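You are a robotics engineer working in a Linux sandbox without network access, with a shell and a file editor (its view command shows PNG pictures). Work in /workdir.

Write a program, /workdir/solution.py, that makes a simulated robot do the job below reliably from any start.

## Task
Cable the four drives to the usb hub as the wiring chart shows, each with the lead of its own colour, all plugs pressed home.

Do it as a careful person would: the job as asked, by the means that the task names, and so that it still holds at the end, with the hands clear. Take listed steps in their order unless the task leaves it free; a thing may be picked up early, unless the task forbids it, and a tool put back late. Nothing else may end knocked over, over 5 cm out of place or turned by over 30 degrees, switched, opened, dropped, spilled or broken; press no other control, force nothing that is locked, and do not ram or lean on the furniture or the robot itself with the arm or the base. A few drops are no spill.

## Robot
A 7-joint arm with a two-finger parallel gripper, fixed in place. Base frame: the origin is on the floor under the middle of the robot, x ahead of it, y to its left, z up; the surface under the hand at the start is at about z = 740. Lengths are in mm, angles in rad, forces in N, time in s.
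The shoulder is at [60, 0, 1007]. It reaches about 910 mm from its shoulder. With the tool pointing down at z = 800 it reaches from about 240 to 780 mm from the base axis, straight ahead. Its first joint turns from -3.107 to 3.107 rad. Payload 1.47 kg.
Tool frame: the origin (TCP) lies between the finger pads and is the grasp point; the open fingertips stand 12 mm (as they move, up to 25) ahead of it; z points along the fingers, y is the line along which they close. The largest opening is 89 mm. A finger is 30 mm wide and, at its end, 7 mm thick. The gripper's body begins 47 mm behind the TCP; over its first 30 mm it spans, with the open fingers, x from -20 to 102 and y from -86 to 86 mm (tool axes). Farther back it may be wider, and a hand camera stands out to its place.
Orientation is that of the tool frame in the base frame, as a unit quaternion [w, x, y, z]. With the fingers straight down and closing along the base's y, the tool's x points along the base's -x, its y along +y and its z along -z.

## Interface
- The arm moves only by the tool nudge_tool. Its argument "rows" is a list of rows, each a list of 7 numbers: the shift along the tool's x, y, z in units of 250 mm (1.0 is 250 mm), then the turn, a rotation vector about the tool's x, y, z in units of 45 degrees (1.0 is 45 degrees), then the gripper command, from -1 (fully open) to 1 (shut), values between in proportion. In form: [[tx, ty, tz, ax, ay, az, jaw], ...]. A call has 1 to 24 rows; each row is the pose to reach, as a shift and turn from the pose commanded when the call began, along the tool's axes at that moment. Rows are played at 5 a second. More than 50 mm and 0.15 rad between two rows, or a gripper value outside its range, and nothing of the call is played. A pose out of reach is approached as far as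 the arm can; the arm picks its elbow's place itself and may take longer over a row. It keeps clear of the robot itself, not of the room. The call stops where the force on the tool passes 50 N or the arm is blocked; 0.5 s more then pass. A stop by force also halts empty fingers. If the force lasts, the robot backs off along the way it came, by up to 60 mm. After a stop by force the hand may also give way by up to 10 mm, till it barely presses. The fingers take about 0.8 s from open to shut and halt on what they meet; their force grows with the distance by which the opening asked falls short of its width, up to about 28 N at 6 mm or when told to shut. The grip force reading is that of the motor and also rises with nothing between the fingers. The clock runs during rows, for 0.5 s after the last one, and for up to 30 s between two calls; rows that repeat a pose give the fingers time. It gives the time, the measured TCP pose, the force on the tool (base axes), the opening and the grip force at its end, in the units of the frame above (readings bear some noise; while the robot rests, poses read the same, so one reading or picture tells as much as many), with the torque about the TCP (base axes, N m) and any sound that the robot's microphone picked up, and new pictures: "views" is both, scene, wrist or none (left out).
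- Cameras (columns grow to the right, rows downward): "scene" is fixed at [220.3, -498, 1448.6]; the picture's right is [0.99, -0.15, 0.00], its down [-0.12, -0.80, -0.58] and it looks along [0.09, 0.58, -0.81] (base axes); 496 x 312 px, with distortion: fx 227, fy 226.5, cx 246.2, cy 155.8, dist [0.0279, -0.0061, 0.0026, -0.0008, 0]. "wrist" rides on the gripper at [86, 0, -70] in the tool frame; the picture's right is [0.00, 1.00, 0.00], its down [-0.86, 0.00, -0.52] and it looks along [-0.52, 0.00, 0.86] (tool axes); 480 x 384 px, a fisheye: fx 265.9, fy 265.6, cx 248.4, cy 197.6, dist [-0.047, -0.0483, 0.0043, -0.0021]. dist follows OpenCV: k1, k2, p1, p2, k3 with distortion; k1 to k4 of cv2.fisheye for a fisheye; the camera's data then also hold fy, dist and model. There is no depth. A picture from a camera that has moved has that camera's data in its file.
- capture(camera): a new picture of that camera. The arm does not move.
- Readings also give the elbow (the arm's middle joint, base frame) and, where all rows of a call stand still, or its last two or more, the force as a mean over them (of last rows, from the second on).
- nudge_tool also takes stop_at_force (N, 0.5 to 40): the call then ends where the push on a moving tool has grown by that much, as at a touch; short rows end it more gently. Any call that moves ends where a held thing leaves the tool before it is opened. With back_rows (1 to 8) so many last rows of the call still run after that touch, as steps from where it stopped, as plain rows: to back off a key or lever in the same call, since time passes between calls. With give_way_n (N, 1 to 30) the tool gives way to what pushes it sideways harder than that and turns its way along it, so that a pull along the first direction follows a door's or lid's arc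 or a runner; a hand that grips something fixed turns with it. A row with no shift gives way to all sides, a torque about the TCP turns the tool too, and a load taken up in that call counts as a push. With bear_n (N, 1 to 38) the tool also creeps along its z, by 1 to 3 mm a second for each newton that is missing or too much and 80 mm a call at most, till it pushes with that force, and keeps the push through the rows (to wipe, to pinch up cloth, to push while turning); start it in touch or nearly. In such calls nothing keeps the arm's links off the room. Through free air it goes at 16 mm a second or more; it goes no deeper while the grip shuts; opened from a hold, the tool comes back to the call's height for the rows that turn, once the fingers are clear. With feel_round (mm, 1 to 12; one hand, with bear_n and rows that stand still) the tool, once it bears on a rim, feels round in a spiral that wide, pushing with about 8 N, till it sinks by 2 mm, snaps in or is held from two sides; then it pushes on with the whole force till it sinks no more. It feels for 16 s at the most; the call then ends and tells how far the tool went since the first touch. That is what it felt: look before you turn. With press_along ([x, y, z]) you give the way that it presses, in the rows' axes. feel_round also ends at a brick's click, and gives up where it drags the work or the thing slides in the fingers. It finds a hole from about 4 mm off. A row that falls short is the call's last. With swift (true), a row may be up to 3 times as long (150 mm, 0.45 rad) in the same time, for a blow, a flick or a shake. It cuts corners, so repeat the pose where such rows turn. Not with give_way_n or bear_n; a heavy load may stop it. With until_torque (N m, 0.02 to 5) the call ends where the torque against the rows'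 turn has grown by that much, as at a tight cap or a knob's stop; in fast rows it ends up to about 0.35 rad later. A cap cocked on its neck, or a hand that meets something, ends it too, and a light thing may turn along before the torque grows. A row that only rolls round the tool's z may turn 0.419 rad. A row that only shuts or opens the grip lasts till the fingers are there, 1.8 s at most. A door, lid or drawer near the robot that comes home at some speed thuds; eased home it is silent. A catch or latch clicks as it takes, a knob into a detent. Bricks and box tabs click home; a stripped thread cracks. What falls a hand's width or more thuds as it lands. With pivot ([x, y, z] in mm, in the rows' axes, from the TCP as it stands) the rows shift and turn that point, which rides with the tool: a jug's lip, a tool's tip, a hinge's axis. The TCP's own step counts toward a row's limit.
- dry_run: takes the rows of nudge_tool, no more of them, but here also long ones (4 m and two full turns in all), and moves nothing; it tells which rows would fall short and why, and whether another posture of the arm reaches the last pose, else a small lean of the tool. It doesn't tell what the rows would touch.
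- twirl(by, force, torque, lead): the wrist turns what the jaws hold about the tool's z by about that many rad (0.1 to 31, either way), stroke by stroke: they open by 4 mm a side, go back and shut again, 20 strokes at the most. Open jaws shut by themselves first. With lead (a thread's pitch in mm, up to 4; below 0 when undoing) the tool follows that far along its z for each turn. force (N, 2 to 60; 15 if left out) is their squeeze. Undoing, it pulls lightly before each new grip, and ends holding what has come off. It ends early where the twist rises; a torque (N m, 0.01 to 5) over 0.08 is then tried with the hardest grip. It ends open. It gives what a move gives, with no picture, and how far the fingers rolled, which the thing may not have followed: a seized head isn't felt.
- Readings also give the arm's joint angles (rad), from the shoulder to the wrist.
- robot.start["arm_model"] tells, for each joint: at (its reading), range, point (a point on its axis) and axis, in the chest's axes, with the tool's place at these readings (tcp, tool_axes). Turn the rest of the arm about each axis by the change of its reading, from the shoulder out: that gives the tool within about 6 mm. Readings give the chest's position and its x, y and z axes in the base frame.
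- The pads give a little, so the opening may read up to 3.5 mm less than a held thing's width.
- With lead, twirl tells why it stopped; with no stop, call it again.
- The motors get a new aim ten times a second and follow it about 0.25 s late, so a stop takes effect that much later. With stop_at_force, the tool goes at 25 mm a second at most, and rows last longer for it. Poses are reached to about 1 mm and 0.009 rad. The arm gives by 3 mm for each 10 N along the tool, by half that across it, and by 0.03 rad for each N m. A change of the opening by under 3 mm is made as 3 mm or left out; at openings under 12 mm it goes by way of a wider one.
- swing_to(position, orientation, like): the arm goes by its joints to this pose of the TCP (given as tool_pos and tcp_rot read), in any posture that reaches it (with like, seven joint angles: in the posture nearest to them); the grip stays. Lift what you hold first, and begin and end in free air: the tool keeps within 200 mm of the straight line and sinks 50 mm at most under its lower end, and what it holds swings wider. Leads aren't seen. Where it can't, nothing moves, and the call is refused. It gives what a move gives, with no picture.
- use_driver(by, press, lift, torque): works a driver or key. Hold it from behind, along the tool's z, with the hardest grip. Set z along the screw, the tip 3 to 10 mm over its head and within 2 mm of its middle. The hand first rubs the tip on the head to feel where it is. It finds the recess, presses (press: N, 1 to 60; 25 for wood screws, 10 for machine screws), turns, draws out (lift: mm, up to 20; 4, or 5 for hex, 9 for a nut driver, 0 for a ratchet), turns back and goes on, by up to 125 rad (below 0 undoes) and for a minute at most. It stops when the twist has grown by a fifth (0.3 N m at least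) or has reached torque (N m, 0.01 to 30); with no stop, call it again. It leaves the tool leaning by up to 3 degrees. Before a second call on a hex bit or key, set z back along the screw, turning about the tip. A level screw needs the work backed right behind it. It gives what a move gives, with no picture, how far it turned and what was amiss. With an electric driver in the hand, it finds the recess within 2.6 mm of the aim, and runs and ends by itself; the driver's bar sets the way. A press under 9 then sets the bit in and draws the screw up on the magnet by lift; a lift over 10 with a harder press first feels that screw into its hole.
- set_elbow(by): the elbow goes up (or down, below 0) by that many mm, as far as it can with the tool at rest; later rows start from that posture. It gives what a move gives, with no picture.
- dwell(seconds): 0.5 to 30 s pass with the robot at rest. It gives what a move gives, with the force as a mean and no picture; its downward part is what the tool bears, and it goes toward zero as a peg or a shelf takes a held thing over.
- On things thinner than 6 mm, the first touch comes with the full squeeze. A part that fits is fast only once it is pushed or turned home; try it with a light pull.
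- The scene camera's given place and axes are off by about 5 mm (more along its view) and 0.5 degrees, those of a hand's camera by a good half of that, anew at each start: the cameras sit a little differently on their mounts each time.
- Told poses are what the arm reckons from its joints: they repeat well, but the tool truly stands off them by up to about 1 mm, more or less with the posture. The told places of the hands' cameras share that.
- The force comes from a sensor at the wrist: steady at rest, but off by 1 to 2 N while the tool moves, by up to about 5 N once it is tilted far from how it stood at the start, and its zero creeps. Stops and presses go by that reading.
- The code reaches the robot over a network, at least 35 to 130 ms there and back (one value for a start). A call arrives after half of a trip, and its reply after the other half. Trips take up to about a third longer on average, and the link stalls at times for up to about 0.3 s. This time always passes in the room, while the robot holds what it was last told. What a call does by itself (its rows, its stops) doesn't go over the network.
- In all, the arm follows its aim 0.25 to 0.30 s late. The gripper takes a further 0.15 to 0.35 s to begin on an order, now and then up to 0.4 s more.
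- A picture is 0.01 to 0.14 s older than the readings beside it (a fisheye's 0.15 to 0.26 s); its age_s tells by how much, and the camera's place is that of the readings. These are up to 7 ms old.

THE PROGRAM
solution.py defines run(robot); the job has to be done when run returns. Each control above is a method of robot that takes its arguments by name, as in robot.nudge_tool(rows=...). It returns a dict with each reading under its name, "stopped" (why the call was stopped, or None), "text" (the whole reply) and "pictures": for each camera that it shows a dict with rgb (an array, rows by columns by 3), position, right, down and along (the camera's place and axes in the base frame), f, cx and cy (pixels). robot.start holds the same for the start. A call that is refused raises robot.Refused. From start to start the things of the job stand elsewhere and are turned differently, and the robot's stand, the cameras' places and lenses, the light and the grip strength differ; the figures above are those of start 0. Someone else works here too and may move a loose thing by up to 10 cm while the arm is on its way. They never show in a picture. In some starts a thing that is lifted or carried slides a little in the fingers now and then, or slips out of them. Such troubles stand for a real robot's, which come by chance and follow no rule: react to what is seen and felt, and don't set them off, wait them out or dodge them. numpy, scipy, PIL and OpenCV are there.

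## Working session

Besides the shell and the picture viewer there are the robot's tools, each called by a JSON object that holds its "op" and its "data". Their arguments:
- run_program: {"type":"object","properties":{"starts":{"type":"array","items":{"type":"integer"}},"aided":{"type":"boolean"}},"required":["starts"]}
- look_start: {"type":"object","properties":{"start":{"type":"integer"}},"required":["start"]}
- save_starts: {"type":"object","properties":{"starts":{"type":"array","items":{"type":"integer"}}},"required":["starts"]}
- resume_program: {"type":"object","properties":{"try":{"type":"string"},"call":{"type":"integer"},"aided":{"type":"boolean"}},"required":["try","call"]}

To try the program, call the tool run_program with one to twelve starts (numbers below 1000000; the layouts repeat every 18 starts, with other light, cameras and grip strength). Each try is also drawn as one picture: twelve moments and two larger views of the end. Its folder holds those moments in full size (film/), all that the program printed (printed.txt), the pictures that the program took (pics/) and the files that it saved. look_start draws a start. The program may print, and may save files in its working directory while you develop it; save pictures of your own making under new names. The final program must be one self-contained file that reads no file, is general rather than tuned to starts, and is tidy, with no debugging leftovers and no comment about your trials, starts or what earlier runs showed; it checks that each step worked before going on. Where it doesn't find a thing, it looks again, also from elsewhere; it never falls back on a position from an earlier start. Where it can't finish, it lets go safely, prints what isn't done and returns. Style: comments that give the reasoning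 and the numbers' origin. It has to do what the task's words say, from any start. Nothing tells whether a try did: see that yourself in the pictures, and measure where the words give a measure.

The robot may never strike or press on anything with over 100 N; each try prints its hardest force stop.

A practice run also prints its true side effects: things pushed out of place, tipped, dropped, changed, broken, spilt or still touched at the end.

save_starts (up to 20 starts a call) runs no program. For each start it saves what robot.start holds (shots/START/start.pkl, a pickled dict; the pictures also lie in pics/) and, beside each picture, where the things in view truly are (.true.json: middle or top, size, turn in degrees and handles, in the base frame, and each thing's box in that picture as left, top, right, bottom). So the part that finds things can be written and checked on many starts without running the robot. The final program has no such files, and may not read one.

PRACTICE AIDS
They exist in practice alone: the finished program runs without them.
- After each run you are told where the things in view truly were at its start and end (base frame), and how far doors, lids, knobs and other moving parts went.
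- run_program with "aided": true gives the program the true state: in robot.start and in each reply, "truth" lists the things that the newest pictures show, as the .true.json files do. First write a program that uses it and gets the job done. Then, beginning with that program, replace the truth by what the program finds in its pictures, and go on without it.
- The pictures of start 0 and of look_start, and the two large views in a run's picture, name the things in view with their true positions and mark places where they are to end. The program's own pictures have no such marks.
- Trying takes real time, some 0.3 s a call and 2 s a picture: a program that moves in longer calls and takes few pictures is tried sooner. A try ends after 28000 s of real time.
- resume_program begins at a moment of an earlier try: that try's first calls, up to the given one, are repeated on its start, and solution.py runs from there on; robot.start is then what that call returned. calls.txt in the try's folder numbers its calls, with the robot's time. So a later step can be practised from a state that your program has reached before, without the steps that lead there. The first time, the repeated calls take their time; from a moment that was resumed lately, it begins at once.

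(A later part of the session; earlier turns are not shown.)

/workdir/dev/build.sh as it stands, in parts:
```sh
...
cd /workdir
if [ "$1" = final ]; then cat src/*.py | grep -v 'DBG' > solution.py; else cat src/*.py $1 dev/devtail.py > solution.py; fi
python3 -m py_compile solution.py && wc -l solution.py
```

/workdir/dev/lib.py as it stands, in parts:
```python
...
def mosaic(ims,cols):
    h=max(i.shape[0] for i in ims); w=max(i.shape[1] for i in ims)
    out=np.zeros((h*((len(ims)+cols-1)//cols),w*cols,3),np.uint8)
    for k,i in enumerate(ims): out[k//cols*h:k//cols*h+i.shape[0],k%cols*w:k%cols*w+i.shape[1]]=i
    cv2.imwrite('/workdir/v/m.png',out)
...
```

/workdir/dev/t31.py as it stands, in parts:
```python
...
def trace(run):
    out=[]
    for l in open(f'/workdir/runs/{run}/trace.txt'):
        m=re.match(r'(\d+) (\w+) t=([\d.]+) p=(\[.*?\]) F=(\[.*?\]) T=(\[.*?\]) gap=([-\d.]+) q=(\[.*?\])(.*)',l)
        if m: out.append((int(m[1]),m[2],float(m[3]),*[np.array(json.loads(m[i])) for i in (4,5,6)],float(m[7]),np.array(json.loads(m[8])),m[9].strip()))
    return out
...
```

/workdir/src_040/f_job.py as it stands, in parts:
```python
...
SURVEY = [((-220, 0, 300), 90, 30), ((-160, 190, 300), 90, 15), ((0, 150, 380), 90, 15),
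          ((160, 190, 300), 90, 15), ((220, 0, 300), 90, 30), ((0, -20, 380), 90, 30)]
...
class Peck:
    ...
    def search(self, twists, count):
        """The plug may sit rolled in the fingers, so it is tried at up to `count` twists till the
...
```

```bash
cd /workdir; export OMP_NUM_THREADS=1; python3 - <<'EOF'
exec(open('/workdir/dev/lib.py').read())
mosaic([cv2.imread(f'runs/049_start411/pics/{n}_wrist.png') for n in (707,724,735,745,800,802)],3)
import re
rows=[]
for f in sorted(glob.glob('runs/0[34]*/trace.txt')):
    T=[]
    for l in open(f):
        m=re.match(r'(\d+) (\w+) t=(\S+) p=\[(.*?)\] F=\[(.*?)\].*gap=(\S+)',l)
        if m: T.append((int(m[1]),m[2],float(m[3]),np.array(eval(m[4])),np.array(eval(m[5])),float(m[6]),'stopped' in l))
    for a,b,c,d in zip(T,T[1:],T[2:],T[4:]):
        if a[5]<18 and 20<b[5]<25 and b[3][2]>800 and a[5]>3:
            rows.append((f[5:-10],c[0],np.linalg.norm(c[3]-b[3]),np.hypot(*(c[4]-b[4])[:2]),np.linalg.norm(c[4]-b[4]),c[6],d[6]))
print(len(rows),np.percentile([r[3] for r in rows],[50,90,95,99]))
for r in rows:
    if r[3]>2.8 or r[5] or r[6]: print(r[0],r[1],'went',round(r[2]),'F',round(r[3],1),round(r[4],1),r[5],r[6])
EOF
grep -c "held down" runs/0[34]*/dbg.txt | grep -v ":0" | tr '\n' ' '
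```

```text
720 [0.3 1.  2.4 3.9]
030_start21 606 went 70 F 3.8 5.0 False False
030_start21 676 went 68 F 3.8 4.5 False True
030_start22 479 went 12 F 2.0 3.8 True True
030_start25 499 went 68 F 3.3 3.3 False False
030_start27 568 went 64 F 3.6 4.0 True True
030_start35 507 went 51 F 3.2 3.3 True True
031_start18 539 went 69 F 3.8 7.4 False False
031_start26 546 went 68 F 3.7 4.2 False True
031_start26 895 went 57 F 3.6 3.9 True True
031_start30 603 went 28 F 3.6 3.8 True False
031_start30 1045 went 61 F 0.9 1.1 True True
031_start32 729 went 68 F 7.0 10.4 False False
031_start33 715 went 28 F 3.2 3.3 True False
031_start34 319 went 68 F 3.0 3.8 False True
031_start40 520 went 68 F 3.8 3.9 False False
031_start43 964 went 69 F 2.8 3.8 False False
032_start110 551 went 43 F 2.4 2.7 True True
032_start111 609 went 68 F 3.7 4.1 False False
032_start112 601 went 63 F 3.9 4.0 True False
032_start116 850 went 56 F 4.1 4.6 False True
032_start117 499 went 29 F 2.1 2.2 True False
032_start118 706 went 57 F 2.1 2.5 True True
032_start120 491 went 43 F 0.6 0.6 True False
032_start124 376 went 68 F 4.0 4.5 False True
032_start124 696 went 21 F 2.9 3.0 True False
035_start198 516 went 38 F 0.3 0.3 True False
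035_start199 837 went 19 F 1.2 3.6 True True
035_start200 511 went 45 F 4.1 4.2 True True
035_start201 690 went 29 F 2.2 2.7 True False
035_start201 753 went 32 F 3.0 3.4 True False
035_start202 566 went 21 F 0.9 1.0 True False
035_start202 757 went 67 F 4.9 5.3 False True
035_start204 562 went 7 F 2.4 2.4 True False
035_start205 405 went 68 F 4.0 4.0 False False
035_start205 531 went 31 F 1.0 1.8 True False
035_start207 514 went 28 F 2.6 2.8 True False
035_start209 881 went 70 F 0.2 0.4 False True
035_start211 579 went 69 F 5.0 5.2 False False
035_start211 654 went 59 F 2.9 3.0 True True
036_start199 1087 went 32 F 1.1 2.5 True True
036_start204 763 went 48 F 3.3 3.5 True True
036_start204 1071 went 27 F 0.6 0.8 True False
036_start208 684 went 36 F 2.2 2.4 True False
036_start212 669 went 71 F 4.7 6.1 False False
036_start213 671 went 57 F 0.3 0.3 False True
036_start213 853 went 69 F 0.1 0.5 False True
036_start214 449 went 68 F 3.3 3.9 False True
036_start214 883 went 25 F 2.9 2.9 True False
036_start215 693 went 28 F 2.9 3.1 True False
046_start310 1233 went 69 F 1.8 2.4 False True
046_start313 399 went 44 F 0.1 0.3 True False
046_start319 688 went 31 F 1.1 1.7 True False
046_start320 530 went 70 F 3.0 3.8 False False
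046_start320 816 went 69 F 3.6 4.5 False False
046_start322 430 went 37 F 1.4 1.4 True False
046_start322 800 went 24 F 1.1 1.1 True True
runs/030_start21/dbg.txt:1 runs/030_start22/dbg.txt:1 runs/030_start27/dbg.txt:1 runs/030_start35/dbg.txt:1 runs/031_start26/dbg.txt:2 runs/031_start30/dbg.txt:1 runs/031_start34/dbg.txt:1 runs/032_start110/dbg.txt:1 runs/032_start116/dbg.txt:1 runs/032_start118/dbg.txt:1 runs/032_start121/dbg.txt:2 runs/032_start124/dbg.txt:1 runs/035_start199/dbg.txt:1 runs/035_start200/dbg.txt:1 runs/035_start202/dbg.txt:1 runs/035_start209/dbg.txt:2 runs/035_start211/dbg.txt:1 runs/036_start199/dbg.txt:2 runs/036_start204/dbg.txt:1 runs/036_start213/dbg.txt:6 runs/036_start214/dbg.txt:1 runs/046_start310/dbg.txt:3 runs/046_start322/dbg.txt:2 runs/048_start320/dbg.txt:7 
```

View /workdir/v/m.png

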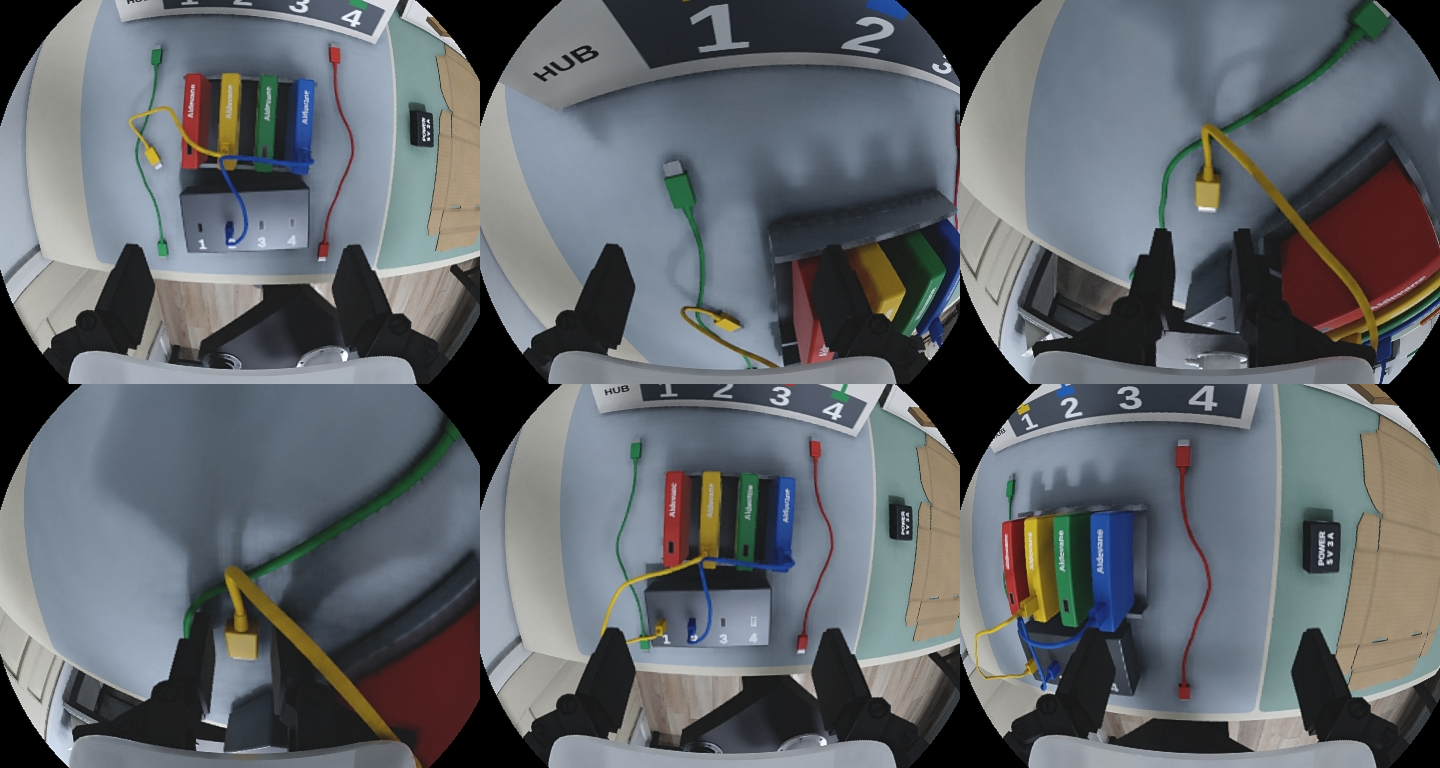

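```bash
cd /workdir; python3 - <<'EOF'
import re,glob,numpy as np
n=0
for f in sorted(glob.glob('runs/0[34]*/dbg.txt')):
    H=[(int(m[1]),np.array([float(x) for x in m[2].split()])) for m in re.finditer(r'\[(\d+)\] SURVEY t \S+ hub \[(.*?)\]',open(f).read())]
    if len(H)<5: continue
    n+=1
    for (a,p),(b,q) in zip(H,H[1:]):
        if np.linalg.norm(p-q)>4:
            ev=[l.strip()[:70] for l in open(f) if (m:=re.match(r'\[(\d+)\]',l)) and a<int(m[1])<b and re.search('held down|PULL|TROUBLE|DO ',l)]
            print(f[5:-8],a,b,round(np.linalg.norm(p-q)),ev)
print(n)
EOF
```

```text
030_start22 1492 1560 42 ['[1502] DO green Stage B-20/4a0 direct 4.5 way 0', '[1525]   PULL [-0.3 -1.8 -0.5] stopped in row 6: the force on the tool', '[1535] TROUBLE a move ended early (stopped in row 6: the force on the ']
031_start24 680 863 4 ['[837] TROUBLE the green plug did not go home']
031_start30 741 804 18 ['[753] DO green Stage B0/4a0 direct -7.5 way 0', '[774]   PULL [-0.1 -4.5 -2.6] stopped in row 5: the force on the tool ', '[782] TROUBLE a move ended early (stopped in row 5: the force on the t']
031_start30 804 865 37 ['[811] DO green Stage B40/7a3 direct -3.7 way 0']
032_start118 647 729 17 ['[708]   withdrawn: held down [ 0.2  0.3 -1.2] [-24.2   7.7 155.5]']
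64
```

```bash
cd /workdir; awk 'length>130 {print FILENAME":"FNR": "length}' solution.py; python3 - <<'EOF'
import ast,re,collections
s=open('solution.py').read(); t=ast.parse(s)
words=collections.Counter(re.findall(r'\w+',re.sub(r'#.*','',s)))
names=[n.name for n in ast.walk(t) if isinstance(n,(ast.FunctionDef,ast.ClassDef))]+[n.id for n in ast.walk(t) if isinstance(n,ast.Name) and isinstance(n.ctx,ast.Store)]+[n.attr for n in ast.walk(t) if isinstance(n,ast.Attribute) and isinstance(n.ctx,ast.Store)]+[a.asname or a.name for n in ast.walk(t) if isinstance(n,(ast.Import,ast.ImportFrom)) for a in n.names]
print('used once:',sorted({n for n in names if words[n]<2 and not n.startswith('__')}))
for f in ast.walk(t):
    if isinstance(f,ast.FunctionDef):
        st={n.id for n in ast.walk(f) if isinstance(n,ast.Name) and isinstance(n.ctx,ast.Store)}|{a.arg for a in f.args.args}; ld={n.id for n in ast.walk(f) if isinstance(n,ast.Name) and isinstance(n.ctx,ast.Load)}
        if st-ld-{'_','self'}: print(f.name,st-ld-{'_','self'})
EOF
grep -n -i -E "#.*\b(start|starts|run|runs|trial|tried|test|tuned|earlier)\b" solution.py | cut -c1-160; cmp solution.py final_040.py && echo same
```

```text
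solution.py:927: 131
solution.py:1125: 131
solution.py:1238: 133
solution.py:1269: 133
solution.py:1432: 133
solution.py:1499: 132
solution.py:1597: 132
solution.py:1626: 133
solution.py:1725: 136
solution.py:1839: 131
solution.py:1994: 137
used once: ['run']
47:# A plug's axes start at its tip: x is the way it points, y its width, z its thickness.
1514:# Where the tip is tried, in mm along and across the row, and at how many twists. A port's mouth
1589:            if depths[deepest] > rim + 1.1:         # caught; what was tried before may have failed only for being off
same
```

{"op": "run_program", "data": {"starts": [412,413,414,415,416,417,7006,7009,7012,7013,7015,7020]}}

```text
start 412: the program ran to its end; ended at 1259 s after 727 calls; force stops 0; side effects: none; picture: runs/050_start412/film.png
truly, at the start (base frame, mm): red usb lead middle [470.0, 30.0, 743.0]; red usb plug middle [315.0, 21.0, 744.0], turned -82.0 degrees; red usb plug middle [622.0, 65.0, 744.0], turned -82.0 degrees; yellow usb lead middle [453.0, 349.0, 743.0]; yellow usb plug middle [299.0, 327.0, 744.0], turned -89.0 degrees; yellow usb plug middle [607.0, 340.0, 744.0], turned -94.0 degrees; green usb lead middle [441.0, 350.0, 744.0]; green usb plug middle [289.0, 370.0, 744.0], turned -98.0 degrees; green usb plug middle [585.0, 296.0, 744.0], turned -104.0 degrees; blue usb lead middle [444.0, -56.0, 743.0]; blue usb plug middle [289.0, -44.0, 744.0], turned -90.0 degrees; blue usb plug middle [599.0, -42.0, 744.0], turned -90.0 degrees; usb hub middle [374.0, 157.0, 764.0], turned -92.0 degrees; drive bank middle [509.0, 152.0, 785.0], turned -97.0 degrees; power pack middle [520.0, -150.0, 753.0], turned 4.0 degrees
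truly, at the end (base frame, mm): red usb lead middle [404.0, 201.0, 879.0]; red usb plug middle [485.0, 218.0, 843.0], turned 171.0 degrees; red usb plug middle [369.0, 136.0, 801.0], turned 179.0 degrees; yellow usb lead middle [459.0, 231.0, 851.0]; yellow usb plug middle [372.0, 220.0, 801.0], turned -180.0 degrees; yellow usb plug middle [480.0, 177.0, 843.0], turned 173.0 degrees; green usb lead middle [421.0, 74.0, 881.0]; green usb plug middle [475.0, 135.0, 843.0], turned 174.0 degrees; green usb plug middle [368.0, 94.0, 801.0], turned 0.0 degrees; blue usb lead middle [458.0, 159.0, 867.0]; blue usb plug middle [471.0, 93.0, 844.0], turned -6.0 degrees; blue usb plug middle [372.0, 178.0, 802.0], turned -2.0 degrees; usb hub middle [374.0, 157.0, 764.0], turned -92.0 degrees; door lever middle [89.0, 672.0, 1021.0], turned to -0.0 degrees (shut 0.0, open 40.0); drive bank middle [509.0, 152.0, 785.0], turned -97.0 degrees
truly, parts that move: brown card box left front ear turns from 90 (shut) to 0 (open) degrees: -0 at the start, -0 to -0 on the way, -0 at the end; door lever turns from 0 (shut) to 40 (open) degrees: -0 at the start, -0 to -0 on the way, -0 at the end; brown card box left side turns from 90 (shut) to 0 (open) degrees: 0 at the start, 0 to 0 on the way, 0 at the end; brown card box left back ear turns from 90 (shut) to 0 (open) degrees: 0 at the start, 0 to 0 on the way, 0 at the end; brown card box left lid wing turns from 90 (shut) to 0 (open) degrees: 0 at the start, 0 to 0 on the way, 0 at the end; brown card box front wall turns from 90 (shut) to 0 (open) degrees: -0 at the start, -0 to -0 on the way, -0 at the end; brown card box inner wall turns from 90 (shut) to 0 (open) degrees: 0 at the start, 0 to 0 on the way, 0 at the end; brown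 card box wall top turns from 90 (shut) to 0 (open) degrees: -0 at the start, -0 to -0 on the way, -0 at the end
A view was left out: a pose is out of reach.
All eight plugs are home.

start 413: the program ran to its end; ended at 1403 s after 831 calls; force stops 0; side effects: none; picture: runs/050_start413/film.png
truly, at the start (base frame, mm): red usb lead middle [472.0, 355.0, 743.0]; red usb plug middle [353.0, 253.0, 744.0], turned -45.0 degrees; red usb plug middle [572.0, 473.0, 744.0], turned -45.0 degrees; yellow usb lead middle [268.0, 621.0, 743.0]; yellow usb plug middle [159.0, 509.0, 744.0], turned -49.0 degrees; yellow usb plug middle [393.0, 713.0, 744.0], turned -49.0 degrees; green usb lead middle [278.0, 538.0, 743.0]; green usb plug middle [190.0, 410.0, 744.0], turned -39.0 degrees; green usb plug middle [386.0, 650.0, 744.0], turned -39.0 degrees; blue usb lead middle [525.0, 316.0, 743.0]; blue usb plug middle [399.0, 225.0, 744.0], turned -50.0 degrees; blue usb plug middle [635.0, 426.0, 744.0], turned -50.0 degrees; door lever middle [-236.0, 573.0, 1021.0], turned to -0.0 degrees (shut 0.0, open 40.0); usb hub middle [328.0, 400.0, 764.0], turned -44.0 degrees; drive bank middle [423.0, 501.0, 785.0], turned -45.0 degrees
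truly, at the end (base frame, mm): red usb lead middle [368.0, 437.0, 865.0]; red usb plug middle [356.0, 523.0, 843.0], turned -133.0 degrees; red usb plug middle [340.0, 383.0, 801.0], turned 46.0 degrees; yellow usb lead middle [329.0, 514.0, 869.0]; yellow usb plug middle [280.0, 441.0, 801.0], turned -132.0 degrees; yellow usb plug middle [385.0, 494.0, 843.0], turned -135.0 degrees; green usb lead middle [400.0, 411.0, 863.0]; green usb plug middle [371.0, 355.0, 801.0], turned 48.0 degrees; green usb plug middle [415.0, 464.0, 843.0], turned -133.0 degrees; blue usb lead middle [393.0, 431.0, 852.0]; blue usb plug middle [445.0, 434.0, 843.0], turned 45.0 degrees; blue usb plug middle [309.0, 411.0, 801.0], turned 46.0 degrees; drive bank middle [423.0, 501.0, 785.0], turned -45.0 degrees; usb hub middle [328.0, 400.0, 764.0], turned -44.0 degrees; wiring chart middle [642.0, 670.0, 873.0], turned -48.0 degrees; power pack middle [650.0, 297.0, 753.0], turned 49.0 degrees
truly, parts that move: door lever turns from 0 (shut) to 40 (open) degrees: -0 at the start, -0 to -0 on the way, -0 at the end; brown card box left front ear turns from 90 (shut) to 0 (open) degrees: -0 at the start, -0 to -0 on the way, -0 at the end; brown card box left side turns from 90 (shut) to 0 (open) degrees: 0 at the start, 0 to 0 on the way, 0 at the end; brown card box left back ear turns from 90 (shut) to 0 (open) degrees: 0 at the start, 0 to 0 on the way, 0 at the end; brown card box left lid wing turns from 90 (shut) to 0 (open) degrees: 0 at the start, 0 to 0 on the way, 0 at the end; brown card box front wall turns from 90 (shut) to 0 (open) degrees: -0 at the start, -0 to -0 on the way, -0 at the end; brown card box inner wall turns from 90 (shut) to 0 (open) degrees: 0 at the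 start, 0 to 0 on the way, 0 at the end; brown card box wall top turns from 90 (shut) to 0 (open) degrees: -0 at the start, -0 to -0 on the way, -0 at the end
All eight plugs are home.

start 414: the program ran to its end; ended at 4510 s after 2541 calls; force stops 0; side effects: none; picture: runs/050_start414/film.png
truly, at the start (base frame, mm): red usb lead middle [381.0, -289.0, 743.0]; red usb plug middle [270.0, -180.0, 744.0], turned -130.0 degrees; red usb plug middle [509.0, -378.0, 744.0], turned -130.0 degrees; yellow usb lead middle [614.0, -19.0, 743.0]; yellow usb plug middle [524.0, 108.0, 744.0], turned -149.0 degrees; yellow usb plug middle [682.0, -159.0, 744.0], turned -149.0 degrees; green usb lead middle [555.0, -93.0, 743.0]; green usb plug middle [447.0, 18.0, 744.0], turned -141.0 degrees; green usb plug middle [644.0, -221.0, 744.0], turned -141.0 degrees; blue usb lead middle [322.0, -333.0, 743.0]; blue usb plug middle [206.0, -229.0, 744.0], turned -127.0 degrees; blue usb plug middle [453.0, -416.0, 744.0], turned -127.0 degrees; power pack middle [297.0, -438.0, 753.0], turned -41.0 degrees; brown card box left back ear middle [258.0, -509.0, 741.0], turned to 0.0 degrees (shut 90.0, open 0.0); brown card box left side middle [191.0, -441.0, 741.0], turned to 0.0 degrees (shut 90.0, open 0.0); brown card box left lid wing middle [318.0, -582.0, 741.0], turned to 0.0 degrees (shut 90.0, open 0.0)
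truly, at the end (base frame, mm): red usb lead middle [436.0, -162.0, 833.0]; red usb plug middle [506.0, -167.0, 843.0], turned 133.0 degrees; red usb plug middle [378.0, -125.0, 801.0], turned -26.0 degrees; yellow usb lead middle [434.0, -102.0, 870.0]; yellow usb plug middle [417.0, -50.0, 802.0], turned 152.0 degrees; yellow usb plug middle [474.0, -195.0, 843.0], turned 131.0 degrees; green usb lead middle [385.0, -225.0, 878.0]; green usb plug middle [443.0, -223.0, 843.0], turned 133.0 degrees; green usb plug middle [358.0, -161.0, 801.0], turned 152.0 degrees; blue usb lead middle [433.0, -165.0, 846.0]; blue usb plug middle [412.0, -250.0, 843.0], turned -47.0 degrees; blue usb plug middle [398.0, -88.0, 801.0], turned -28.0 degrees; drive bank middle [480.0, -233.0, 785.0], turned -139.0 degrees; usb hub middle [391.0, -108.0, 764.0], turned -118.0 degrees; wiring chart middle [688.0, -421.0, 873.0], turned -130.0 degrees
truly, parts that move: brown card box left back ear turns from 90 (shut) to 0 (open) degrees: 0 at the start, 0 to 0 on the way, 0 at the end; brown card box left side turns from 90 (shut) to 0 (open) degrees: 0 at the start, 0 to 0 on the way, 0 at the end; brown card box left lid wing turns from 90 (shut) to 0 (open) degrees: 0 at the start, 0 to 0 on the way, 0 at the end; brown card box left front ear turns from 90 (shut) to 0 (open) degrees: -0 at the start, -0 to -0 on the way, -0 at the end; brown card box wall top turns from 90 (shut) to 0 (open) degrees: -0 at the start, -0 to -0 on the way, -0 at the end; brown card box inner wall turns from 90 (shut) to 0 (open) degrees: 0 at the start, 0 to 0 on the way, 0 at the end; brown card box front wall turns from 90 (shut) to 0 (open) degrees: -0 at the start, -0 to -0 on the way, -0 at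 the end
Trying again: the green plug slipped: the fingers are 3 mm apart.
Trying again: the green plug slipped: the fingers are 3 mm apart.
Trying again: the green plug did not go in.
Trying again: the fingers are 9 mm apart, not 6 mm as on a plug.
The lead was not put back: the green lead was not lifted (stopped in row 8: the force on the tool changed by as much as was asked; the commanded pose now lies on the row's line, as far along as the tool got).
Trying again: the green plug did not go in.
Trying again: the plug has tipped over in the fingers.
Trying again: the green plug slipped: the fingers are 3 mm apart.
Trying again: the fingers are 4 mm apart, not 6 mm as on a plug.
A view was left out: a pose is out of reach.
A view was left out: a pose is out of reach.
Trying again: the fingers are 3 mm apart, not 6 mm as on a plug.
A view was left out: a pose is out of reach.
Trying again: the fingers are 3 mm apart, not 6 mm as on a plug.
A view was left out: a pose is out of reach.
Trying again: the fingers are 4 mm apart, not 6 mm as on a plug.
Trying again: the fingers are 4 mm apart, not 6 mm as on a plug.
Trying again: a move ended early (stopped in row 5: the force on the tool changed by as much as was asked; the commanded pose now lies on the row's line, as far along as the tool got).
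All eight plugs are home.

start 415: the program ran to its end; ended at 1503 s after 882 calls; force stops 0; side effects: none; picture: runs/050_start415/film.png
truly, at the start (base frame, mm): red usb lead middle [414.0, 427.0, 743.0]; red usb plug middle [297.0, 325.0, 744.0], turned -44.0 degrees; red usb plug middle [513.0, 546.0, 744.0], turned -44.0 degrees; yellow usb lead middle [169.0, 659.0, 743.0]; yellow usb plug middle [62.0, 546.0, 744.0], turned -48.0 degrees; yellow usb plug middle [293.0, 752.0, 744.0], turned -48.0 degrees; green usb lead middle [234.0, 591.0, 743.0]; green usb plug middle [162.0, 458.0, 744.0], turned -33.0 degrees; green usb plug middle [331.0, 717.0, 744.0], turned -33.0 degrees; blue usb lead middle [487.0, 380.0, 743.0]; blue usb plug middle [362.0, 288.0, 744.0], turned -49.0 degrees; blue usb plug middle [596.0, 491.0, 744.0], turned -49.0 degrees; door lever middle [-307.0, 644.0, 1021.0], turned to -0.0 degrees (shut 0.0, open 40.0); door middle [-511.0, 440.0, 999.0], turned to 0.0 degrees (shut 0.0, open 100.0); usb hub middle [268.0, 484.0, 764.0], turned -47.0 degrees
truly, at the end (base frame, mm): red usb lead middle [316.0, 511.0, 890.0]; red usb plug middle [279.0, 467.0, 801.0], turned -135.0 degrees; red usb plug middle [303.0, 597.0, 843.0], turned 43.0 degrees; yellow usb lead middle [272.0, 588.0, 857.0]; yellow usb plug middle [222.0, 528.0, 802.0], turned -135.0 degrees; yellow usb plug middle [333.0, 567.0, 843.0], turned -137.0 degrees; green usb lead middle [321.0, 490.0, 859.0]; green usb plug middle [308.0, 436.0, 801.0], turned 45.0 degrees; green usb plug middle [362.0, 538.0, 843.0], turned -136.0 degrees; blue usb lead middle [315.0, 529.0, 843.0]; blue usb plug middle [393.0, 507.0, 843.0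], turned 45.0 degrees; blue usb plug middle [250.0, 497.0, 801.0], turned 42.0 degrees; drive bank middle [370.0, 575.0, 785.0], turned -45.0 degrees; usb hub middle [268.0, 485.0, 764.0], turned -47.0 degrees; wiring chart middle [475.0, 806.0, 873.0], turned -47.0 degrees; power pack middle [580.0, 368.0, 753.0], turned 49.0 degrees
truly, parts that move: door lever turns from 0 (shut) to 40 (open) degrees: -0 at the start, -0 to -0 on the way, -0 at the end; door turns from 0 (shut) to 100 (open) degrees: 0 at the start, 0 to 0 on the way, 0 at the end; brown card box left front ear turns from 90 (shut) to 0 (open) degrees: -0 at the start, -0 to -0 on the way, -0 at the end; brown card box left back ear turns from 90 (shut) to 0 (open) degrees: 0 at the start, 0 to 0 on the way, 0 at the end; brown card box left side turns from 90 (shut) to 0 (open) degrees: 0 at the start, 0 to 0 on the way, 0 at the end; brown card box left lid wing turns from 90 (shut) to 0 (open) degrees: 0 at the start, 0 to 0 on the way, 0 at the end; brown card box inner wall turns from 90 (shut) to 0 (open) degrees: 0 at the start, 0 to 0 on the way, 0 at the end; brown card box wall top turns from 90 (shut) to 0 (open) degrees: -0 at the start, -0 to -0 on the way, -0 at the end
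Trying again: the yellow plug was not where it had been seen.
A view was left out: a pose is out of reach.
All eight plugs are home.

start 416: the program ran to its end; ended at 1245 s after 715 calls; force stops 0; side effects: none; picture: runs/050_start416/film.png
truly, at the start (base frame, mm): red usb lead middle [344.0, 356.0, 743.0]; red usb plug middle [222.0, 259.0, 744.0], turned -47.0 degrees; red usb plug middle [448.0, 471.0, 744.0], turned -47.0 degrees; yellow usb lead middle [70.0, 617.0, 743.0]; yellow usb plug middle [-17.0, 488.0, 744.0], turned -38.0 degrees; yellow usb plug middle [176.0, 731.0, 744.0], turned -38.0 degrees; green usb lead middle [171.0, 561.0, 743.0]; green usb plug middle [68.0, 445.0, 744.0], turned -46.0 degrees; green usb plug middle [292.0, 659.0, 744.0], turned -46.0 degrees; blue usb lead middle [384.0, 304.0, 743.0]; blue usb plug middle [281.0, 188.0, 744.0], turned -37.0 degrees; blue usb plug middle [468.0, 435.0, 744.0], turned -37.0 degrees; drive bank middle [291.0, 504.0, 785.0], turned -45.0 degrees; usb hub middle [194.0, 397.0, 764.0], turned -43.0 degrees; power pack middle [509.0, 297.0, 753.0], turned 49.0 degrees; brown card box left side middle [512.0, 191.0, 741.0], turned to 0.0 degrees (shut 90.0, open 0.0)
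truly, at the end (base frame, mm): red usb lead middle [231.0, 440.0, 845.0]; red usb plug middle [224.0, 526.0, 843.0], turned -133.0 degrees; red usb plug middle [206.0, 379.0, 801.0], turned 48.0 degrees; yellow usb lead middle [206.0, 508.0, 858.0]; yellow usb plug middle [145.0, 438.0, 802.0], turned -133.0 degrees; yellow usb plug middle [254.0, 495.0, 843.0], turned -135.0 degrees; green usb lead middle [285.0, 383.0, 888.0]; green usb plug middle [283.0, 466.0, 843.0], turned -134.0 degrees; green usb plug middle [237.0, 352.0, 801.0], turned 47.0 degrees; blue usb lead middle [258.0, 431.0, 851.0]; blue usb plug middle [313.0, 436.0, 843.0], turned 46.0 degrees; blue usb plug middle [175.0, 408.0, 801.0], turned 48.0 degrees; usb hub middle [194.0, 397.0, 764.0], turned -43.0 degrees; door lever middle [-377.0, 573.0, 1021.0], turned to -0.0 degrees (shut 0.0, open 40.0); drive bank middle [291.0, 504.0, 785.0], turned -45.0 degrees
truly, parts that move: brown card box left side turns from 90 (shut) to 0 (open) degrees: 0 at the start, 0 to 0 on the way, 0 at the end; brown card box left front ear turns from 90 (shut) to 0 (open) degrees: -0 at the start, -0 to -0 on the way, -0 at the end; door lever turns from 0 (shut) to 40 (open) degrees: -0 at the start, -0 to -0 on the way, -0 at the end; brown card box left back ear turns from 90 (shut) to 0 (open) degrees: 0 at the start, 0 to 0 on the way, 0 at the end; brown card box left lid wing turns from 90 (shut) to 0 (open) degrees: 0 at the start, 0 to 0 on the way, 0 at the end; brown card box wall top turns from 90 (shut) to 0 (open) degrees: -0 at the start, -0 to -0 on the way, -0 at the end; brown card box inner wall turns from 90 (shut) to 0 (open) degrees: 0 at the start, 0 to 0 on the way, 0 at the end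; brown card box front wall turns from 90 (shut) to 0 (open) degrees: -0 at the start, -0 to -0 on the way, -0 at the end
All eight plugs are home.

start 417: the program ran to its end; ended at 1667 s after 947 calls; force stops 1, the hardest at 50 N; side effects: none; picture: runs/050_start417/film.png
truly, at the start (base frame, mm): red usb lead middle [529.0, 327.0, 743.0]; red usb plug middle [410.0, 226.0, 744.0], turned -45.0 degrees; red usb plug middle [629.0, 446.0, 744.0], turned -45.0 degrees; yellow usb lead middle [270.0, 560.0, 743.0]; yellow usb plug middle [175.0, 436.0, 744.0], turned -42.0 degrees; yellow usb plug middle [383.0, 666.0, 744.0], turned -42.0 degrees; green usb lead middle [308.0, 531.0, 743.0]; green usb plug middle [206.0, 413.0, 744.0], turned -46.0 degrees; green usb plug middle [428.0, 630.0, 744.0], turned -46.0 degrees; blue usb lead middle [578.0, 272.0, 743.0]; blue usb plug middle [445.0, 193.0, 744.0], turned -55.0 degrees; blue usb plug middle [698.0, 371.0, 744.0], turned -55.0 degrees; door lever middle [-200.0, 538.0, 1021.0], turned to -0.0 degrees (shut 0.0, open 40.0); usb hub middle [355.0, 372.0, 764.0], turned -51.0 degrees
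truly, at the end (base frame, mm): red usb lead middle [352.0, 420.0, 890.0]; red usb plug middle [394.0, 488.0, 843.0], turned -138.0 degrees; red usb plug middle [365.0, 353.0, 801.0], turned -141.0 degrees; yellow usb lead middle [367.0, 482.0, 866.0]; yellow usb plug middle [312.0, 419.0, 801.0], turned -139.0 degrees; yellow usb plug middle [422.0, 457.0, 843.0], turned -139.0 degrees; green usb lead middle [453.0, 346.0, 876.0]; green usb plug middle [450.0, 425.0, 843.0], turned -138.0 degrees; green usb plug middle [392.0, 321.0, 801.0], turned 41.0 degrees; blue usb lead middle [427.0, 394.0, 866.0]; blue usb plug middle [478.0, 393.0, 843.0], turned 40.0 degrees; blue usb plug middle [339.0, 386.0, 801.0], turned 41.0 degrees; usb hub middle [355.0, 372.0, 764.0], turned -51.0 degrees; door lever middle [-200.0, 538.0, 1021.0], turned to -0.0 degrees (shut 0.0, open 40.0); drive bank middle [460.0, 462.0, 785.0], turned -49.0 degrees
truly, parts that move: door lever turns from 0 (shut) to 40 (open) degrees: -0 at the start, -0 to -0 on the way, -0 at the end; brown card box left front ear turns from 90 (shut) to 0 (open) degrees: -0 at the start, -0 to -0 on the way, -0 at the end; brown card box left side turns from 90 (shut) to 0 (open) degrees: 0 at the start, 0 to 0 on the way, 0 at the end; brown card box left back ear turns from 90 (shut) to 0 (open) degrees: 0 at the start, 0 to 0 on the way, 0 at the end; brown card box left lid wing turns from 90 (shut) to 0 (open) degrees: 0 at the start, 0 to 0 on the way, 0 at the end; brown card box wall top turns from 90 (shut) to 0 (open) degrees: -0 at the start, -0 to -0 on the way, -0 at the end; brown card box inner wall turns from 90 (shut) to 0 (open) degrees: 0 at the start, 0 to 0 on the way, 0 at the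 end
Trying again: the green plug slipped: the fingers are 4 mm apart.
All eight plugs are home.

start 7006: the program ran to its end; ended at 1332 s after 745 calls; force stops 0; side effects: none; picture: runs/050_start7006/film.png
truly, at the start (base frame, mm): red usb lead middle [438.0, -68.0, 743.0]; red usb plug middle [284.0, -46.0, 744.0], turned -94.0 degrees; red usb plug middle [594.0, -66.0, 744.0], turned -94.0 degrees; yellow usb lead middle [452.0, 276.0, 743.0]; yellow usb plug middle [302.0, 235.0, 744.0], turned -79.0 degrees; yellow usb plug middle [607.0, 292.0, 744.0], turned -79.0 degrees; green usb lead middle [430.0, 204.0, 743.0]; green usb plug middle [275.0, 198.0, 744.0], turned -92.0 degrees; green usb plug middle [585.0, 185.0, 744.0], turned -92.0 degrees; blue usb lead middle [510.0, -156.0, 743.0]; blue usb plug middle [357.0, -129.0, 744.0], turned -95.0 degrees; blue usb plug middle [665.0, -157.0, 744.0], turned -95.0 degrees; door lever middle [89.0, 572.0, 1021.0], turned to -0.0 degrees (shut 0.0, open 40.0); usb hub middle [375.0, 60.0, 764.0], turned -94.0 degrees
truly, at the end (base frame, mm): red usb lead middle [424.0, 74.0, 844.0]; red usb plug middle [476.0, 127.0, 843.0], turned -177.0 degrees; red usb plug middle [369.0, 39.0, 802.0], turned -4.0 degrees; yellow usb lead middle [452.0, 144.0, 859.0]; yellow usb plug middle [376.0, 123.0, 801.0], turned 178.0 degrees; yellow usb plug middle [478.0, 85.0, 843.0], turned -178.0 degrees; green usb lead middle [421.0, -12.0, 891.0]; green usb plug middle [479.0, 44.0, 843.0], turned -178.0 degrees; green usb plug middle [367.0, -3.0, 801.0], turned -3.0 degrees; blue usb lead middle [440.0, 29.0, 852.0]; blue usb plug middle [480.0, 1.0, 843.0], turned 4.0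 degrees; blue usb plug middle [372.0, 81.0, 801.0], turned -3.0 degrees; door lever middle [89.0, 572.0, 1021.0], turned to -0.0 degrees (shut 0.0, open 40.0); usb hub middle [375.0, 60.0, 764.0], turned -94.0 degrees; drive bank middle [510.0, 65.0, 785.0], turned -88.0 degrees
truly, parts that move: door lever turns from 0 (shut) to 40 (open) degrees: -0 at the start, -0 to -0 on the way, -0 at the end; brown card box left side turns from 90 (shut) to 0 (open) degrees: 0 at the start, 0 to 0 on the way, 0 at the end; brown card box left front ear turns from 90 (shut) to 0 (open) degrees: -0 at the start, -0 to -0 on the way, -0 at the end; brown card box left back ear turns from 90 (shut) to 0 (open) degrees: 0 at the start, 0 to 0 on the way, 0 at the end; brown card box left lid wing turns from 90 (shut) to 0 (open) degrees: 0 at the start, 0 to 0 on the way, 0 at the end; brown card box wall top turns from 90 (shut) to 0 (open) degrees: -0 at the start, -0 to -0 on the way, -0 at the end; brown card box inner wall turns from 90 (shut) to 0 (open) degrees: 0 at the start, 0 to 0 on the way, 0 at the end
All eight plugs are home.

start 7009: the program ran to its end; ended at 1379 s after 786 calls; force stops 0; side effects: none; picture: runs/050_start7009/film.png
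truly, at the start (base frame, mm): red usb lead middle [447.0, -150.0, 743.0]; red usb plug middle [311.0, -82.0, 744.0], turned -108.0 degrees; red usb plug middle [596.0, -174.0, 744.0], turned -95.0 degrees; yellow usb lead middle [436.0, 247.0, 743.0]; yellow usb plug middle [280.0, 242.0, 744.0], turned -93.0 degrees; yellow usb plug middle [590.0, 228.0, 744.0], turned -93.0 degrees; green usb lead middle [419.0, 150.0, 744.0]; green usb plug middle [277.0, 108.0, 744.0], turned -69.0 degrees; green usb plug middle [576.0, 153.0, 744.0], turned -83.0 degrees; blue usb lead middle [450.0, -138.0, 744.0]; blue usb plug middle [295.0, -131.0, 744.0], turned -88.0 degrees; blue usb plug middle [605.0, -121.0, 744.0], turned -89.0 degrees; drive bank middle [511.0, 36.0, 785.0], turned -92.0 degrees; usb hub middle [379.0, 47.0, 764.0], turned -93.0 degrees; wiring chart middle [758.0, 84.0, 873.0], turned -92.0 degrees
truly, at the end (base frame, mm): red usb lead middle [434.0, 36.0, 871.0]; red usb plug middle [482.0, 101.0, 843.0], turned 179.0 degrees; red usb plug middle [373.0, 27.0, 802.0], turned -3.0 degrees; yellow usb lead middle [458.0, 121.0, 860.0]; yellow usb plug middle [378.0, 111.0, 801.0], turned 179.0 degrees; yellow usb plug middle [480.0, 59.0, 843.0], turned 178.0 degrees; green usb lead middle [409.0, -21.0, 898.0]; green usb plug middle [478.0, 17.0, 843.0], turned 0.0 degrees; green usb plug middle [371.0, -15.0, 801.0], turned -4.0 degrees; blue usb lead middle [431.0, 56.0, 884.0]; blue usb plug middle [476.0, -25.0, 843.0], turned -4.0 degrees; blue usb plug middle [376.0, 68.0, 801.0], turned 176.0 degrees; drive bank middle [511.0, 36.0, 785.0], turned -92.0 degrees; usb hub middle [379.0, 47.0, 764.0], turned -93.0 degrees; wiring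 chart middle [758.0, 84.0, 873.0], turned -92.0 degrees; power pack middle [520.0, -250.0, 753.0], turned 4.0 degrees
truly, parts that move: brown card box left back ear turns from 90 (shut) to 0 (open) degrees: 0 at the start, 0 to 0 on the way, 0 at the end; brown card box left side turns from 90 (shut) to 0 (open) degrees: 0 at the start, 0 to 0 on the way, 0 at the end; brown card box left front ear turns from 90 (shut) to 0 (open) degrees: -0 at the start, -0 to -0 on the way, -0 at the end; door lever turns from 0 (shut) to 40 (open) degrees: -0 at the start, -0 to -0 on the way, -0 at the end; brown card box left lid wing turns from 90 (shut) to 0 (open) degrees: 0 at the start, 0 to 0 on the way, 0 at the end; brown card box front wall turns from 90 (shut) to 0 (open) degrees: -0 at the start, -0 to -0 on the way, -0 at the end; brown card box wall top turns from 90 (shut) to 0 (open) degrees: -0 at the start, -0 to -0 on the way, -0 at the end; brown card box inner wall turns from 90 (shut) to 0 (open) degrees: 0 at the start, 0 to 0 on the way, 0 at the end
Trying again: the fingers are 18 mm apart, not 9 mm as on a plug.
All eight plugs are home.

start 7012: the program ran to its end; ended at 1369 s after 780 calls; force stops 0; side effects: none; picture: runs/050_start7012/film.png
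truly, at the start (base frame, mm): red usb lead middle [355.0, 356.0, 743.0]; red usb plug middle [238.0, 253.0, 744.0], turned -44.0 degrees; red usb plug middle [452.0, 477.0, 744.0], turned -44.0 degrees; yellow usb lead middle [118.0, 633.0, 743.0]; yellow usb plug middle [34.0, 502.0, 744.0], turned -37.0 degrees; yellow usb plug middle [222.0, 749.0, 744.0], turned -37.0 degrees; green usb lead middle [196.0, 565.0, 743.0]; green usb plug middle [75.0, 467.0, 744.0], turned -56.0 degrees; green usb plug middle [331.0, 643.0, 744.0], turned -56.0 degrees; blue usb lead middle [422.0, 311.0, 743.0]; blue usb plug middle [321.0, 194.0, 744.0], turned -36.0 degrees; blue usb plug middle [504.0, 443.0, 744.0], turned -36.0 degrees; drive bank middle [298.0, 479.0, 785.0], turned -47.0 degrees; usb hub middle [186.0, 393.0, 764.0], turned -55.0 degrees; power pack middle [509.0, 297.0, 753.0], turned 49.0 degrees; wiring chart middle [434.0, 738.0, 873.0], turned -45.0 degrees
truly, at the end (base frame, mm): red usb lead middle [238.0, 419.0, 866.0]; red usb plug middle [231.0, 504.0, 843.0], turned -135.0 degrees; red usb plug middle [195.0, 373.0, 801.0], turned 35.0 degrees; yellow usb lead middle [200.0, 500.0, 871.0]; yellow usb plug middle [147.0, 442.0, 801.0], turned -144.0 degrees; yellow usb plug middle [261.0, 473.0, 843.0], turned -137.0 degrees; green usb lead middle [236.0, 413.0, 885.0]; green usb plug middle [289.0, 443.0, 843.0], turned 43.0 degrees; green usb plug middle [219.0, 339.0, 801.0], turned -145.0 degrees; blue usb lead middle [261.0, 402.0, 856.0]; blue usb plug middle [319.0, 411.0, 843.0], turned 43.0 degrees; blue usb plug middle [171.0, 407.0, 801.0], turned 35.0 degrees; drive bank middle [298.0, 479.0, 785.0], turned -47.0 degrees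; usb hub middle [186.0, 393.0, 764.0], turned -55.0 degrees; wiring chart middle [434.0, 738.0, 873.0], turned -45.0 degrees; power pack middle [509.0, 297.0, 753.0], turned 49.0 degrees
truly, parts that move: brown card box left front ear turns from 90 (shut) to 0 (open) degrees: -0 at the start, -0 to -0 on the way, -0 at the end; brown card box left side turns from 90 (shut) to 0 (open) degrees: 0 at the start, 0 to 0 on the way, 0 at the end; brown card box left back ear turns from 90 (shut) to 0 (open) degrees: 0 at the start, 0 to 0 on the way, 0 at the end; brown card box left lid wing turns from 90 (shut) to 0 (open) degrees: 0 at the start, 0 to 0 on the way, 0 at the end; brown card box inner wall turns from 90 (shut) to 0 (open) degrees: 0 at the start, 0 to 0 on the way, 0 at the end; brown card box wall top turns from 90 (shut) to 0 (open) degrees: -0 at the start, -0 to -0 on the way, -0 at the end
Trying again: the yellow plug was not where it had been seen.
All eight plugs are home.

start 7013: the program ran to its end; ended at 1309 s after 747 calls; force stops 1, the hardest at 50 N; side effects: none; picture: runs/050_start7013/film.png
truly, at the start (base frame, mm): red usb lead middle [497.0, 43.0, 743.0]; red usb plug middle [341.0, 25.0, 744.0], turned -78.0 degrees; red usb plug middle [644.0, 89.0, 744.0], turned -78.0 degrees; yellow usb lead middle [484.0, 291.0, 744.0]; yellow usb plug middle [339.0, 348.0, 744.0], turned -115.0 degrees; yellow usb plug middle [619.0, 215.0, 744.0], turned -110.0 degrees; green usb lead middle [480.0, 302.0, 743.0]; green usb plug middle [327.0, 286.0, 744.0], turned -97.0 degrees; green usb plug middle [634.0, 295.0, 744.0], turned -91.0 degrees; blue usb lead middle [483.0, -43.0, 743.0]; blue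 usb plug middle [330.0, -22.0, 744.0], turned -93.0 degrees; blue usb plug middle [639.0, -39.0, 744.0], turned -93.0 degrees; usb hub middle [372.0, 159.0, 764.0], turned -92.0 degrees; drive bank middle [502.0, 141.0, 785.0], turned -89.0 degrees
truly, at the end (base frame, mm): red usb lead middle [392.0, 192.0, 886.0]; red usb plug middle [469.0, 204.0, 843.0], turned -179.0 degrees; red usb plug middle [368.0, 138.0, 801.0], turned 179.0 degrees; yellow usb lead middle [395.0, 179.0, 891.0]; yellow usb plug middle [471.0, 162.0, 843.0], turned 2.0 degrees; yellow usb plug middle [370.0, 222.0, 801.0], turned 176.0 degrees; green usb lead middle [428.0, 80.0, 876.0]; green usb plug middle [471.0, 120.0, 843.0], turned -180.0 degrees; green usb plug middle [366.0, 96.0, 801.0], turned 178.0 degrees; blue usb lead middle [451.0, 142.0, 867.0]; blue usb plug middle [472.0, 78.0, 843.0], turned -1.0 degrees; blue usb plug middle [369.0, 181.0, 801.0], turned 0.0 degrees; usb hub middle [372.0, 159.0, 764.0], turned -92.0 degrees; drive bank middle [502.0, 141.0, 785.0], turned -89.0 degrees
truly, parts that move: brown card box left side turns from 90 (shut) to 0 (open) degrees: 0 at the start, 0 to 0 on the way, 0 at the end; brown card box left front ear turns from 90 (shut) to 0 (open) degrees: -0 at the start, -0 to -0 on the way, -0 at the end; brown card box left back ear turns from 90 (shut) to 0 (open) degrees: 0 at the start, 0 to 0 on the way, 0 at the end; brown card box left lid wing turns from 90 (shut) to 0 (open) degrees: 0 at the start, 0 to 0 on the way, 0 at the end; brown card box wall top turns from 90 (shut) to 0 (open) degrees: -0 at the start, -0 to -0 on the way, -0 at the end
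All eight plugs are home.

start 7015: the program ran to its end; ended at 2124 s after 1150 calls; force stops 0; side effects: none; picture: runs/050_start7015/film.png
truly, at the start (base frame, mm): red usb lead middle [433.0, -103.0, 743.0]; red usb plug middle [278.0, -90.0, 744.0], turned -90.0 degrees; red usb plug middle [588.0, -91.0, 744.0], turned -90.0 degrees; yellow usb lead middle [456.0, 275.0, 743.0]; yellow usb plug middle [303.0, 302.0, 744.0], turned -105.0 degrees; yellow usb plug middle [602.0, 223.0, 744.0], turned -105.0 degrees; green usb lead middle [469.0, 218.0, 743.0]; green usb plug middle [315.0, 242.0, 744.0], turned -103.0 degrees; blue usb lead middle [440.0, -166.0, 743.0]; blue usb plug middle [286.0, -149.0, 744.0], turned -92.0 degrees; blue usb plug middle [596.0, -158.0, 744.0], turned -92.0 degrees; power pack middle [520.0, -250.0, 753.0], turned 4.0 degrees; brown card box left side middle [447.0, -327.0, 741.0], turned to 0.0 degrees (shut 90.0, open 0.0); brown card box left front ear middle [349.0, -327.0, 741.0], turned to -0.0 degrees (shut 90.0, open 0.0); brown card box left back ear middle [542.0, -327.0, 741.0], turned to 0.0 degrees (shut 90.0, open 0.0); brown card box middle [447.0, -445.0, 741.0], turned -90.0 degrees
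truly, at the end (base frame, mm): red usb lead middle [414.0, 91.0, 889.0]; red usb plug middle [494.0, 108.0, 843.0], turned 168.0 degrees; red usb plug middle [370.0, 34.0, 801.0], turned 177.0 degrees; yellow usb lead middle [438.0, 74.0, 846.0]; yellow usb plug middle [488.0, 67.0, 844.0], turned 170.0 degrees; yellow usb plug middle [375.0, 118.0, 801.0], turned 175.0 degrees; green usb lead middle [393.0, 14.0, 836.0]; green usb plug middle [479.0, 26.0, 843.0], turned 169.0 degrees; green usb plug middle [369.0, -8.0, 802.0], turned -2.0 degrees; blue usb lead middle [431.0, 52.0, 895.0]; blue usb plug middle [472.0, -15.0, 843.0], turned -9.0 degrees; blue usb plug middle [373.0, 76.0, 801.0], turned 176.0 degrees; usb hub middle [376.0, 55.0, 764.0], turned -93.0 degrees; drive bank middle [514.0, 41.0, 785.0], turned -100.0 degrees
truly, parts that move: brown card box left side turns from 90 (shut) to 0 (open) degrees: 0 at the start, 0 to 0 on the way, 0 at the end; brown card box left front ear turns from 90 (shut) to 0 (open) degrees: -0 at the start, -0 to -0 on the way, -0 at the end; brown card box left back ear turns from 90 (shut) to 0 (open) degrees: 0 at the start, 0 to 0 on the way, 0 at the end; brown card box left lid wing turns from 90 (shut) to 0 (open) degrees: 0 at the start, 0 to 0 on the way, 0 at the end; brown card box inner wall turns from 90 (shut) to 0 (open) degrees: 0 at the start, 0 to 0 on the way, 0 at the end; brown card box wall top turns from 90 (shut) to 0 (open) degrees: -0 at the start, -0 to -0 on the way, -0 at the end
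Trying again: a move ended early (stopped in row 1: the force on the tool changed by as much as was asked; the commanded pose now lies on the row's line, as far along as the tool got).
Trying again: the green plug did not go in.
All eight plugs are home.

start 7020: the program ran to its end; ended at 1226 s after 748 calls; force stops 0; side effects: none; picture: runs/050_start7020/film.png
truly, at the start (base frame, mm): red usb lead middle [381.0, -289.0, 743.0]; red usb plug middle [270.0, -180.0, 744.0], turned -130.0 degrees; red usb plug middle [509.0, -378.0, 744.0], turned -130.0 degrees; yellow usb lead middle [614.0, -19.0, 743.0]; yellow usb plug middle [524.0, 108.0, 744.0], turned -149.0 degrees; yellow usb plug middle [682.0, -159.0, 744.0], turned -149.0 degrees; green usb lead middle [555.0, -93.0, 743.0]; green usb plug middle [447.0, 18.0, 744.0], turned -141.0 degrees; green usb plug middle [644.0, -221.0, 744.0], turned -141.0 degrees; blue usb lead middle [322.0, -333.0, 743.0]; blue usb plug middle [206.0, -229.0, 744.0], turned -127.0 degrees; blue usb plug middle [453.0, -416.0, 744.0], turned -127.0 degrees; drive bank middle [480.0, -233.0, 785.0], turned -139.0 degrees; power pack middle [297.0, -438.0, 753.0], turned -41.0 degrees; usb hub middle [405.0, -122.0, 764.0], turned -135.0 degrees; brown card box left back ear middle [258.0, -509.0, 741.0], turned to 0.0 degrees (shut 90.0, open 0.0)
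truly, at the end (base frame, mm): red usb lead middle [435.0, -171.0, 838.0]; red usb plug middle [506.0, -168.0, 843.0], turned 133.0 degrees; red usb plug middle [387.0, -133.0, 802.0], turned -45.0 degrees; yellow usb lead middle [507.0, -135.0, 867.0]; yellow usb plug middle [447.0, -75.0, 801.0], turned 136.0 degrees; yellow usb plug middle [474.0, -194.0, 843.0], turned 131.0 degrees; green usb lead middle [370.0, -215.0, 889.0]; green usb plug middle [443.0, -223.0, 843.0], turned 133.0 degrees; green usb plug middle [358.0, -164.0, 801.0], turned -44.0 degrees; blue usb lead middle [445.0, -171.0, 848.0]; blue usb plug middle [412.0, -250.0, 843.0], turned -49.0 degrees; blue usb plug middle [417.0, -104.0, 801.0], turned -46.0 degrees; drive bank middle [480.0, -233.0, 785.0], turned -139.0 degrees; usb hub middle [405.0, -122.0, 764.0], turned -135.0 degrees; wiring chart middle [688.0, -421.0, 873.0], turned -130.0 degrees
truly, parts that move: brown card box left back ear turns from 90 (shut) to 0 (open) degrees: 0 at the start, 0 to 0 on the way, 0 at the end; brown card box left front ear turns from 90 (shut) to 0 (open) degrees: -0 at the start, -0 to -0 on the way, -0 at the end; door lever turns from 0 (shut) to 40 (open) degrees: -0 at the start, -0 to -0 on the way, -0 at the end; brown card box left side turns from 90 (shut) to 0 (open) degrees: 0 at the start, 0 to 0 on the way, 0 at the end; brown card box left lid wing turns from 90 (shut) to 0 (open) degrees: 0 at the start, 0 to 0 on the way, 0 at the end; brown card box front wall turns from 90 (shut) to 0 (open) degrees: -0 at the start, -0 to -0 on the way, -0 at the end; brown card box wall top turns from 90 (shut) to 0 (open) degrees: -0 at the start, -0 to -0 on the way, -0 at the end;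 brown card box inner wall turns from 90 (shut) to 0 (open) degrees: 0 at the start, 0 to 0 on the way, 0 at the end
All eight plugs are home.
```

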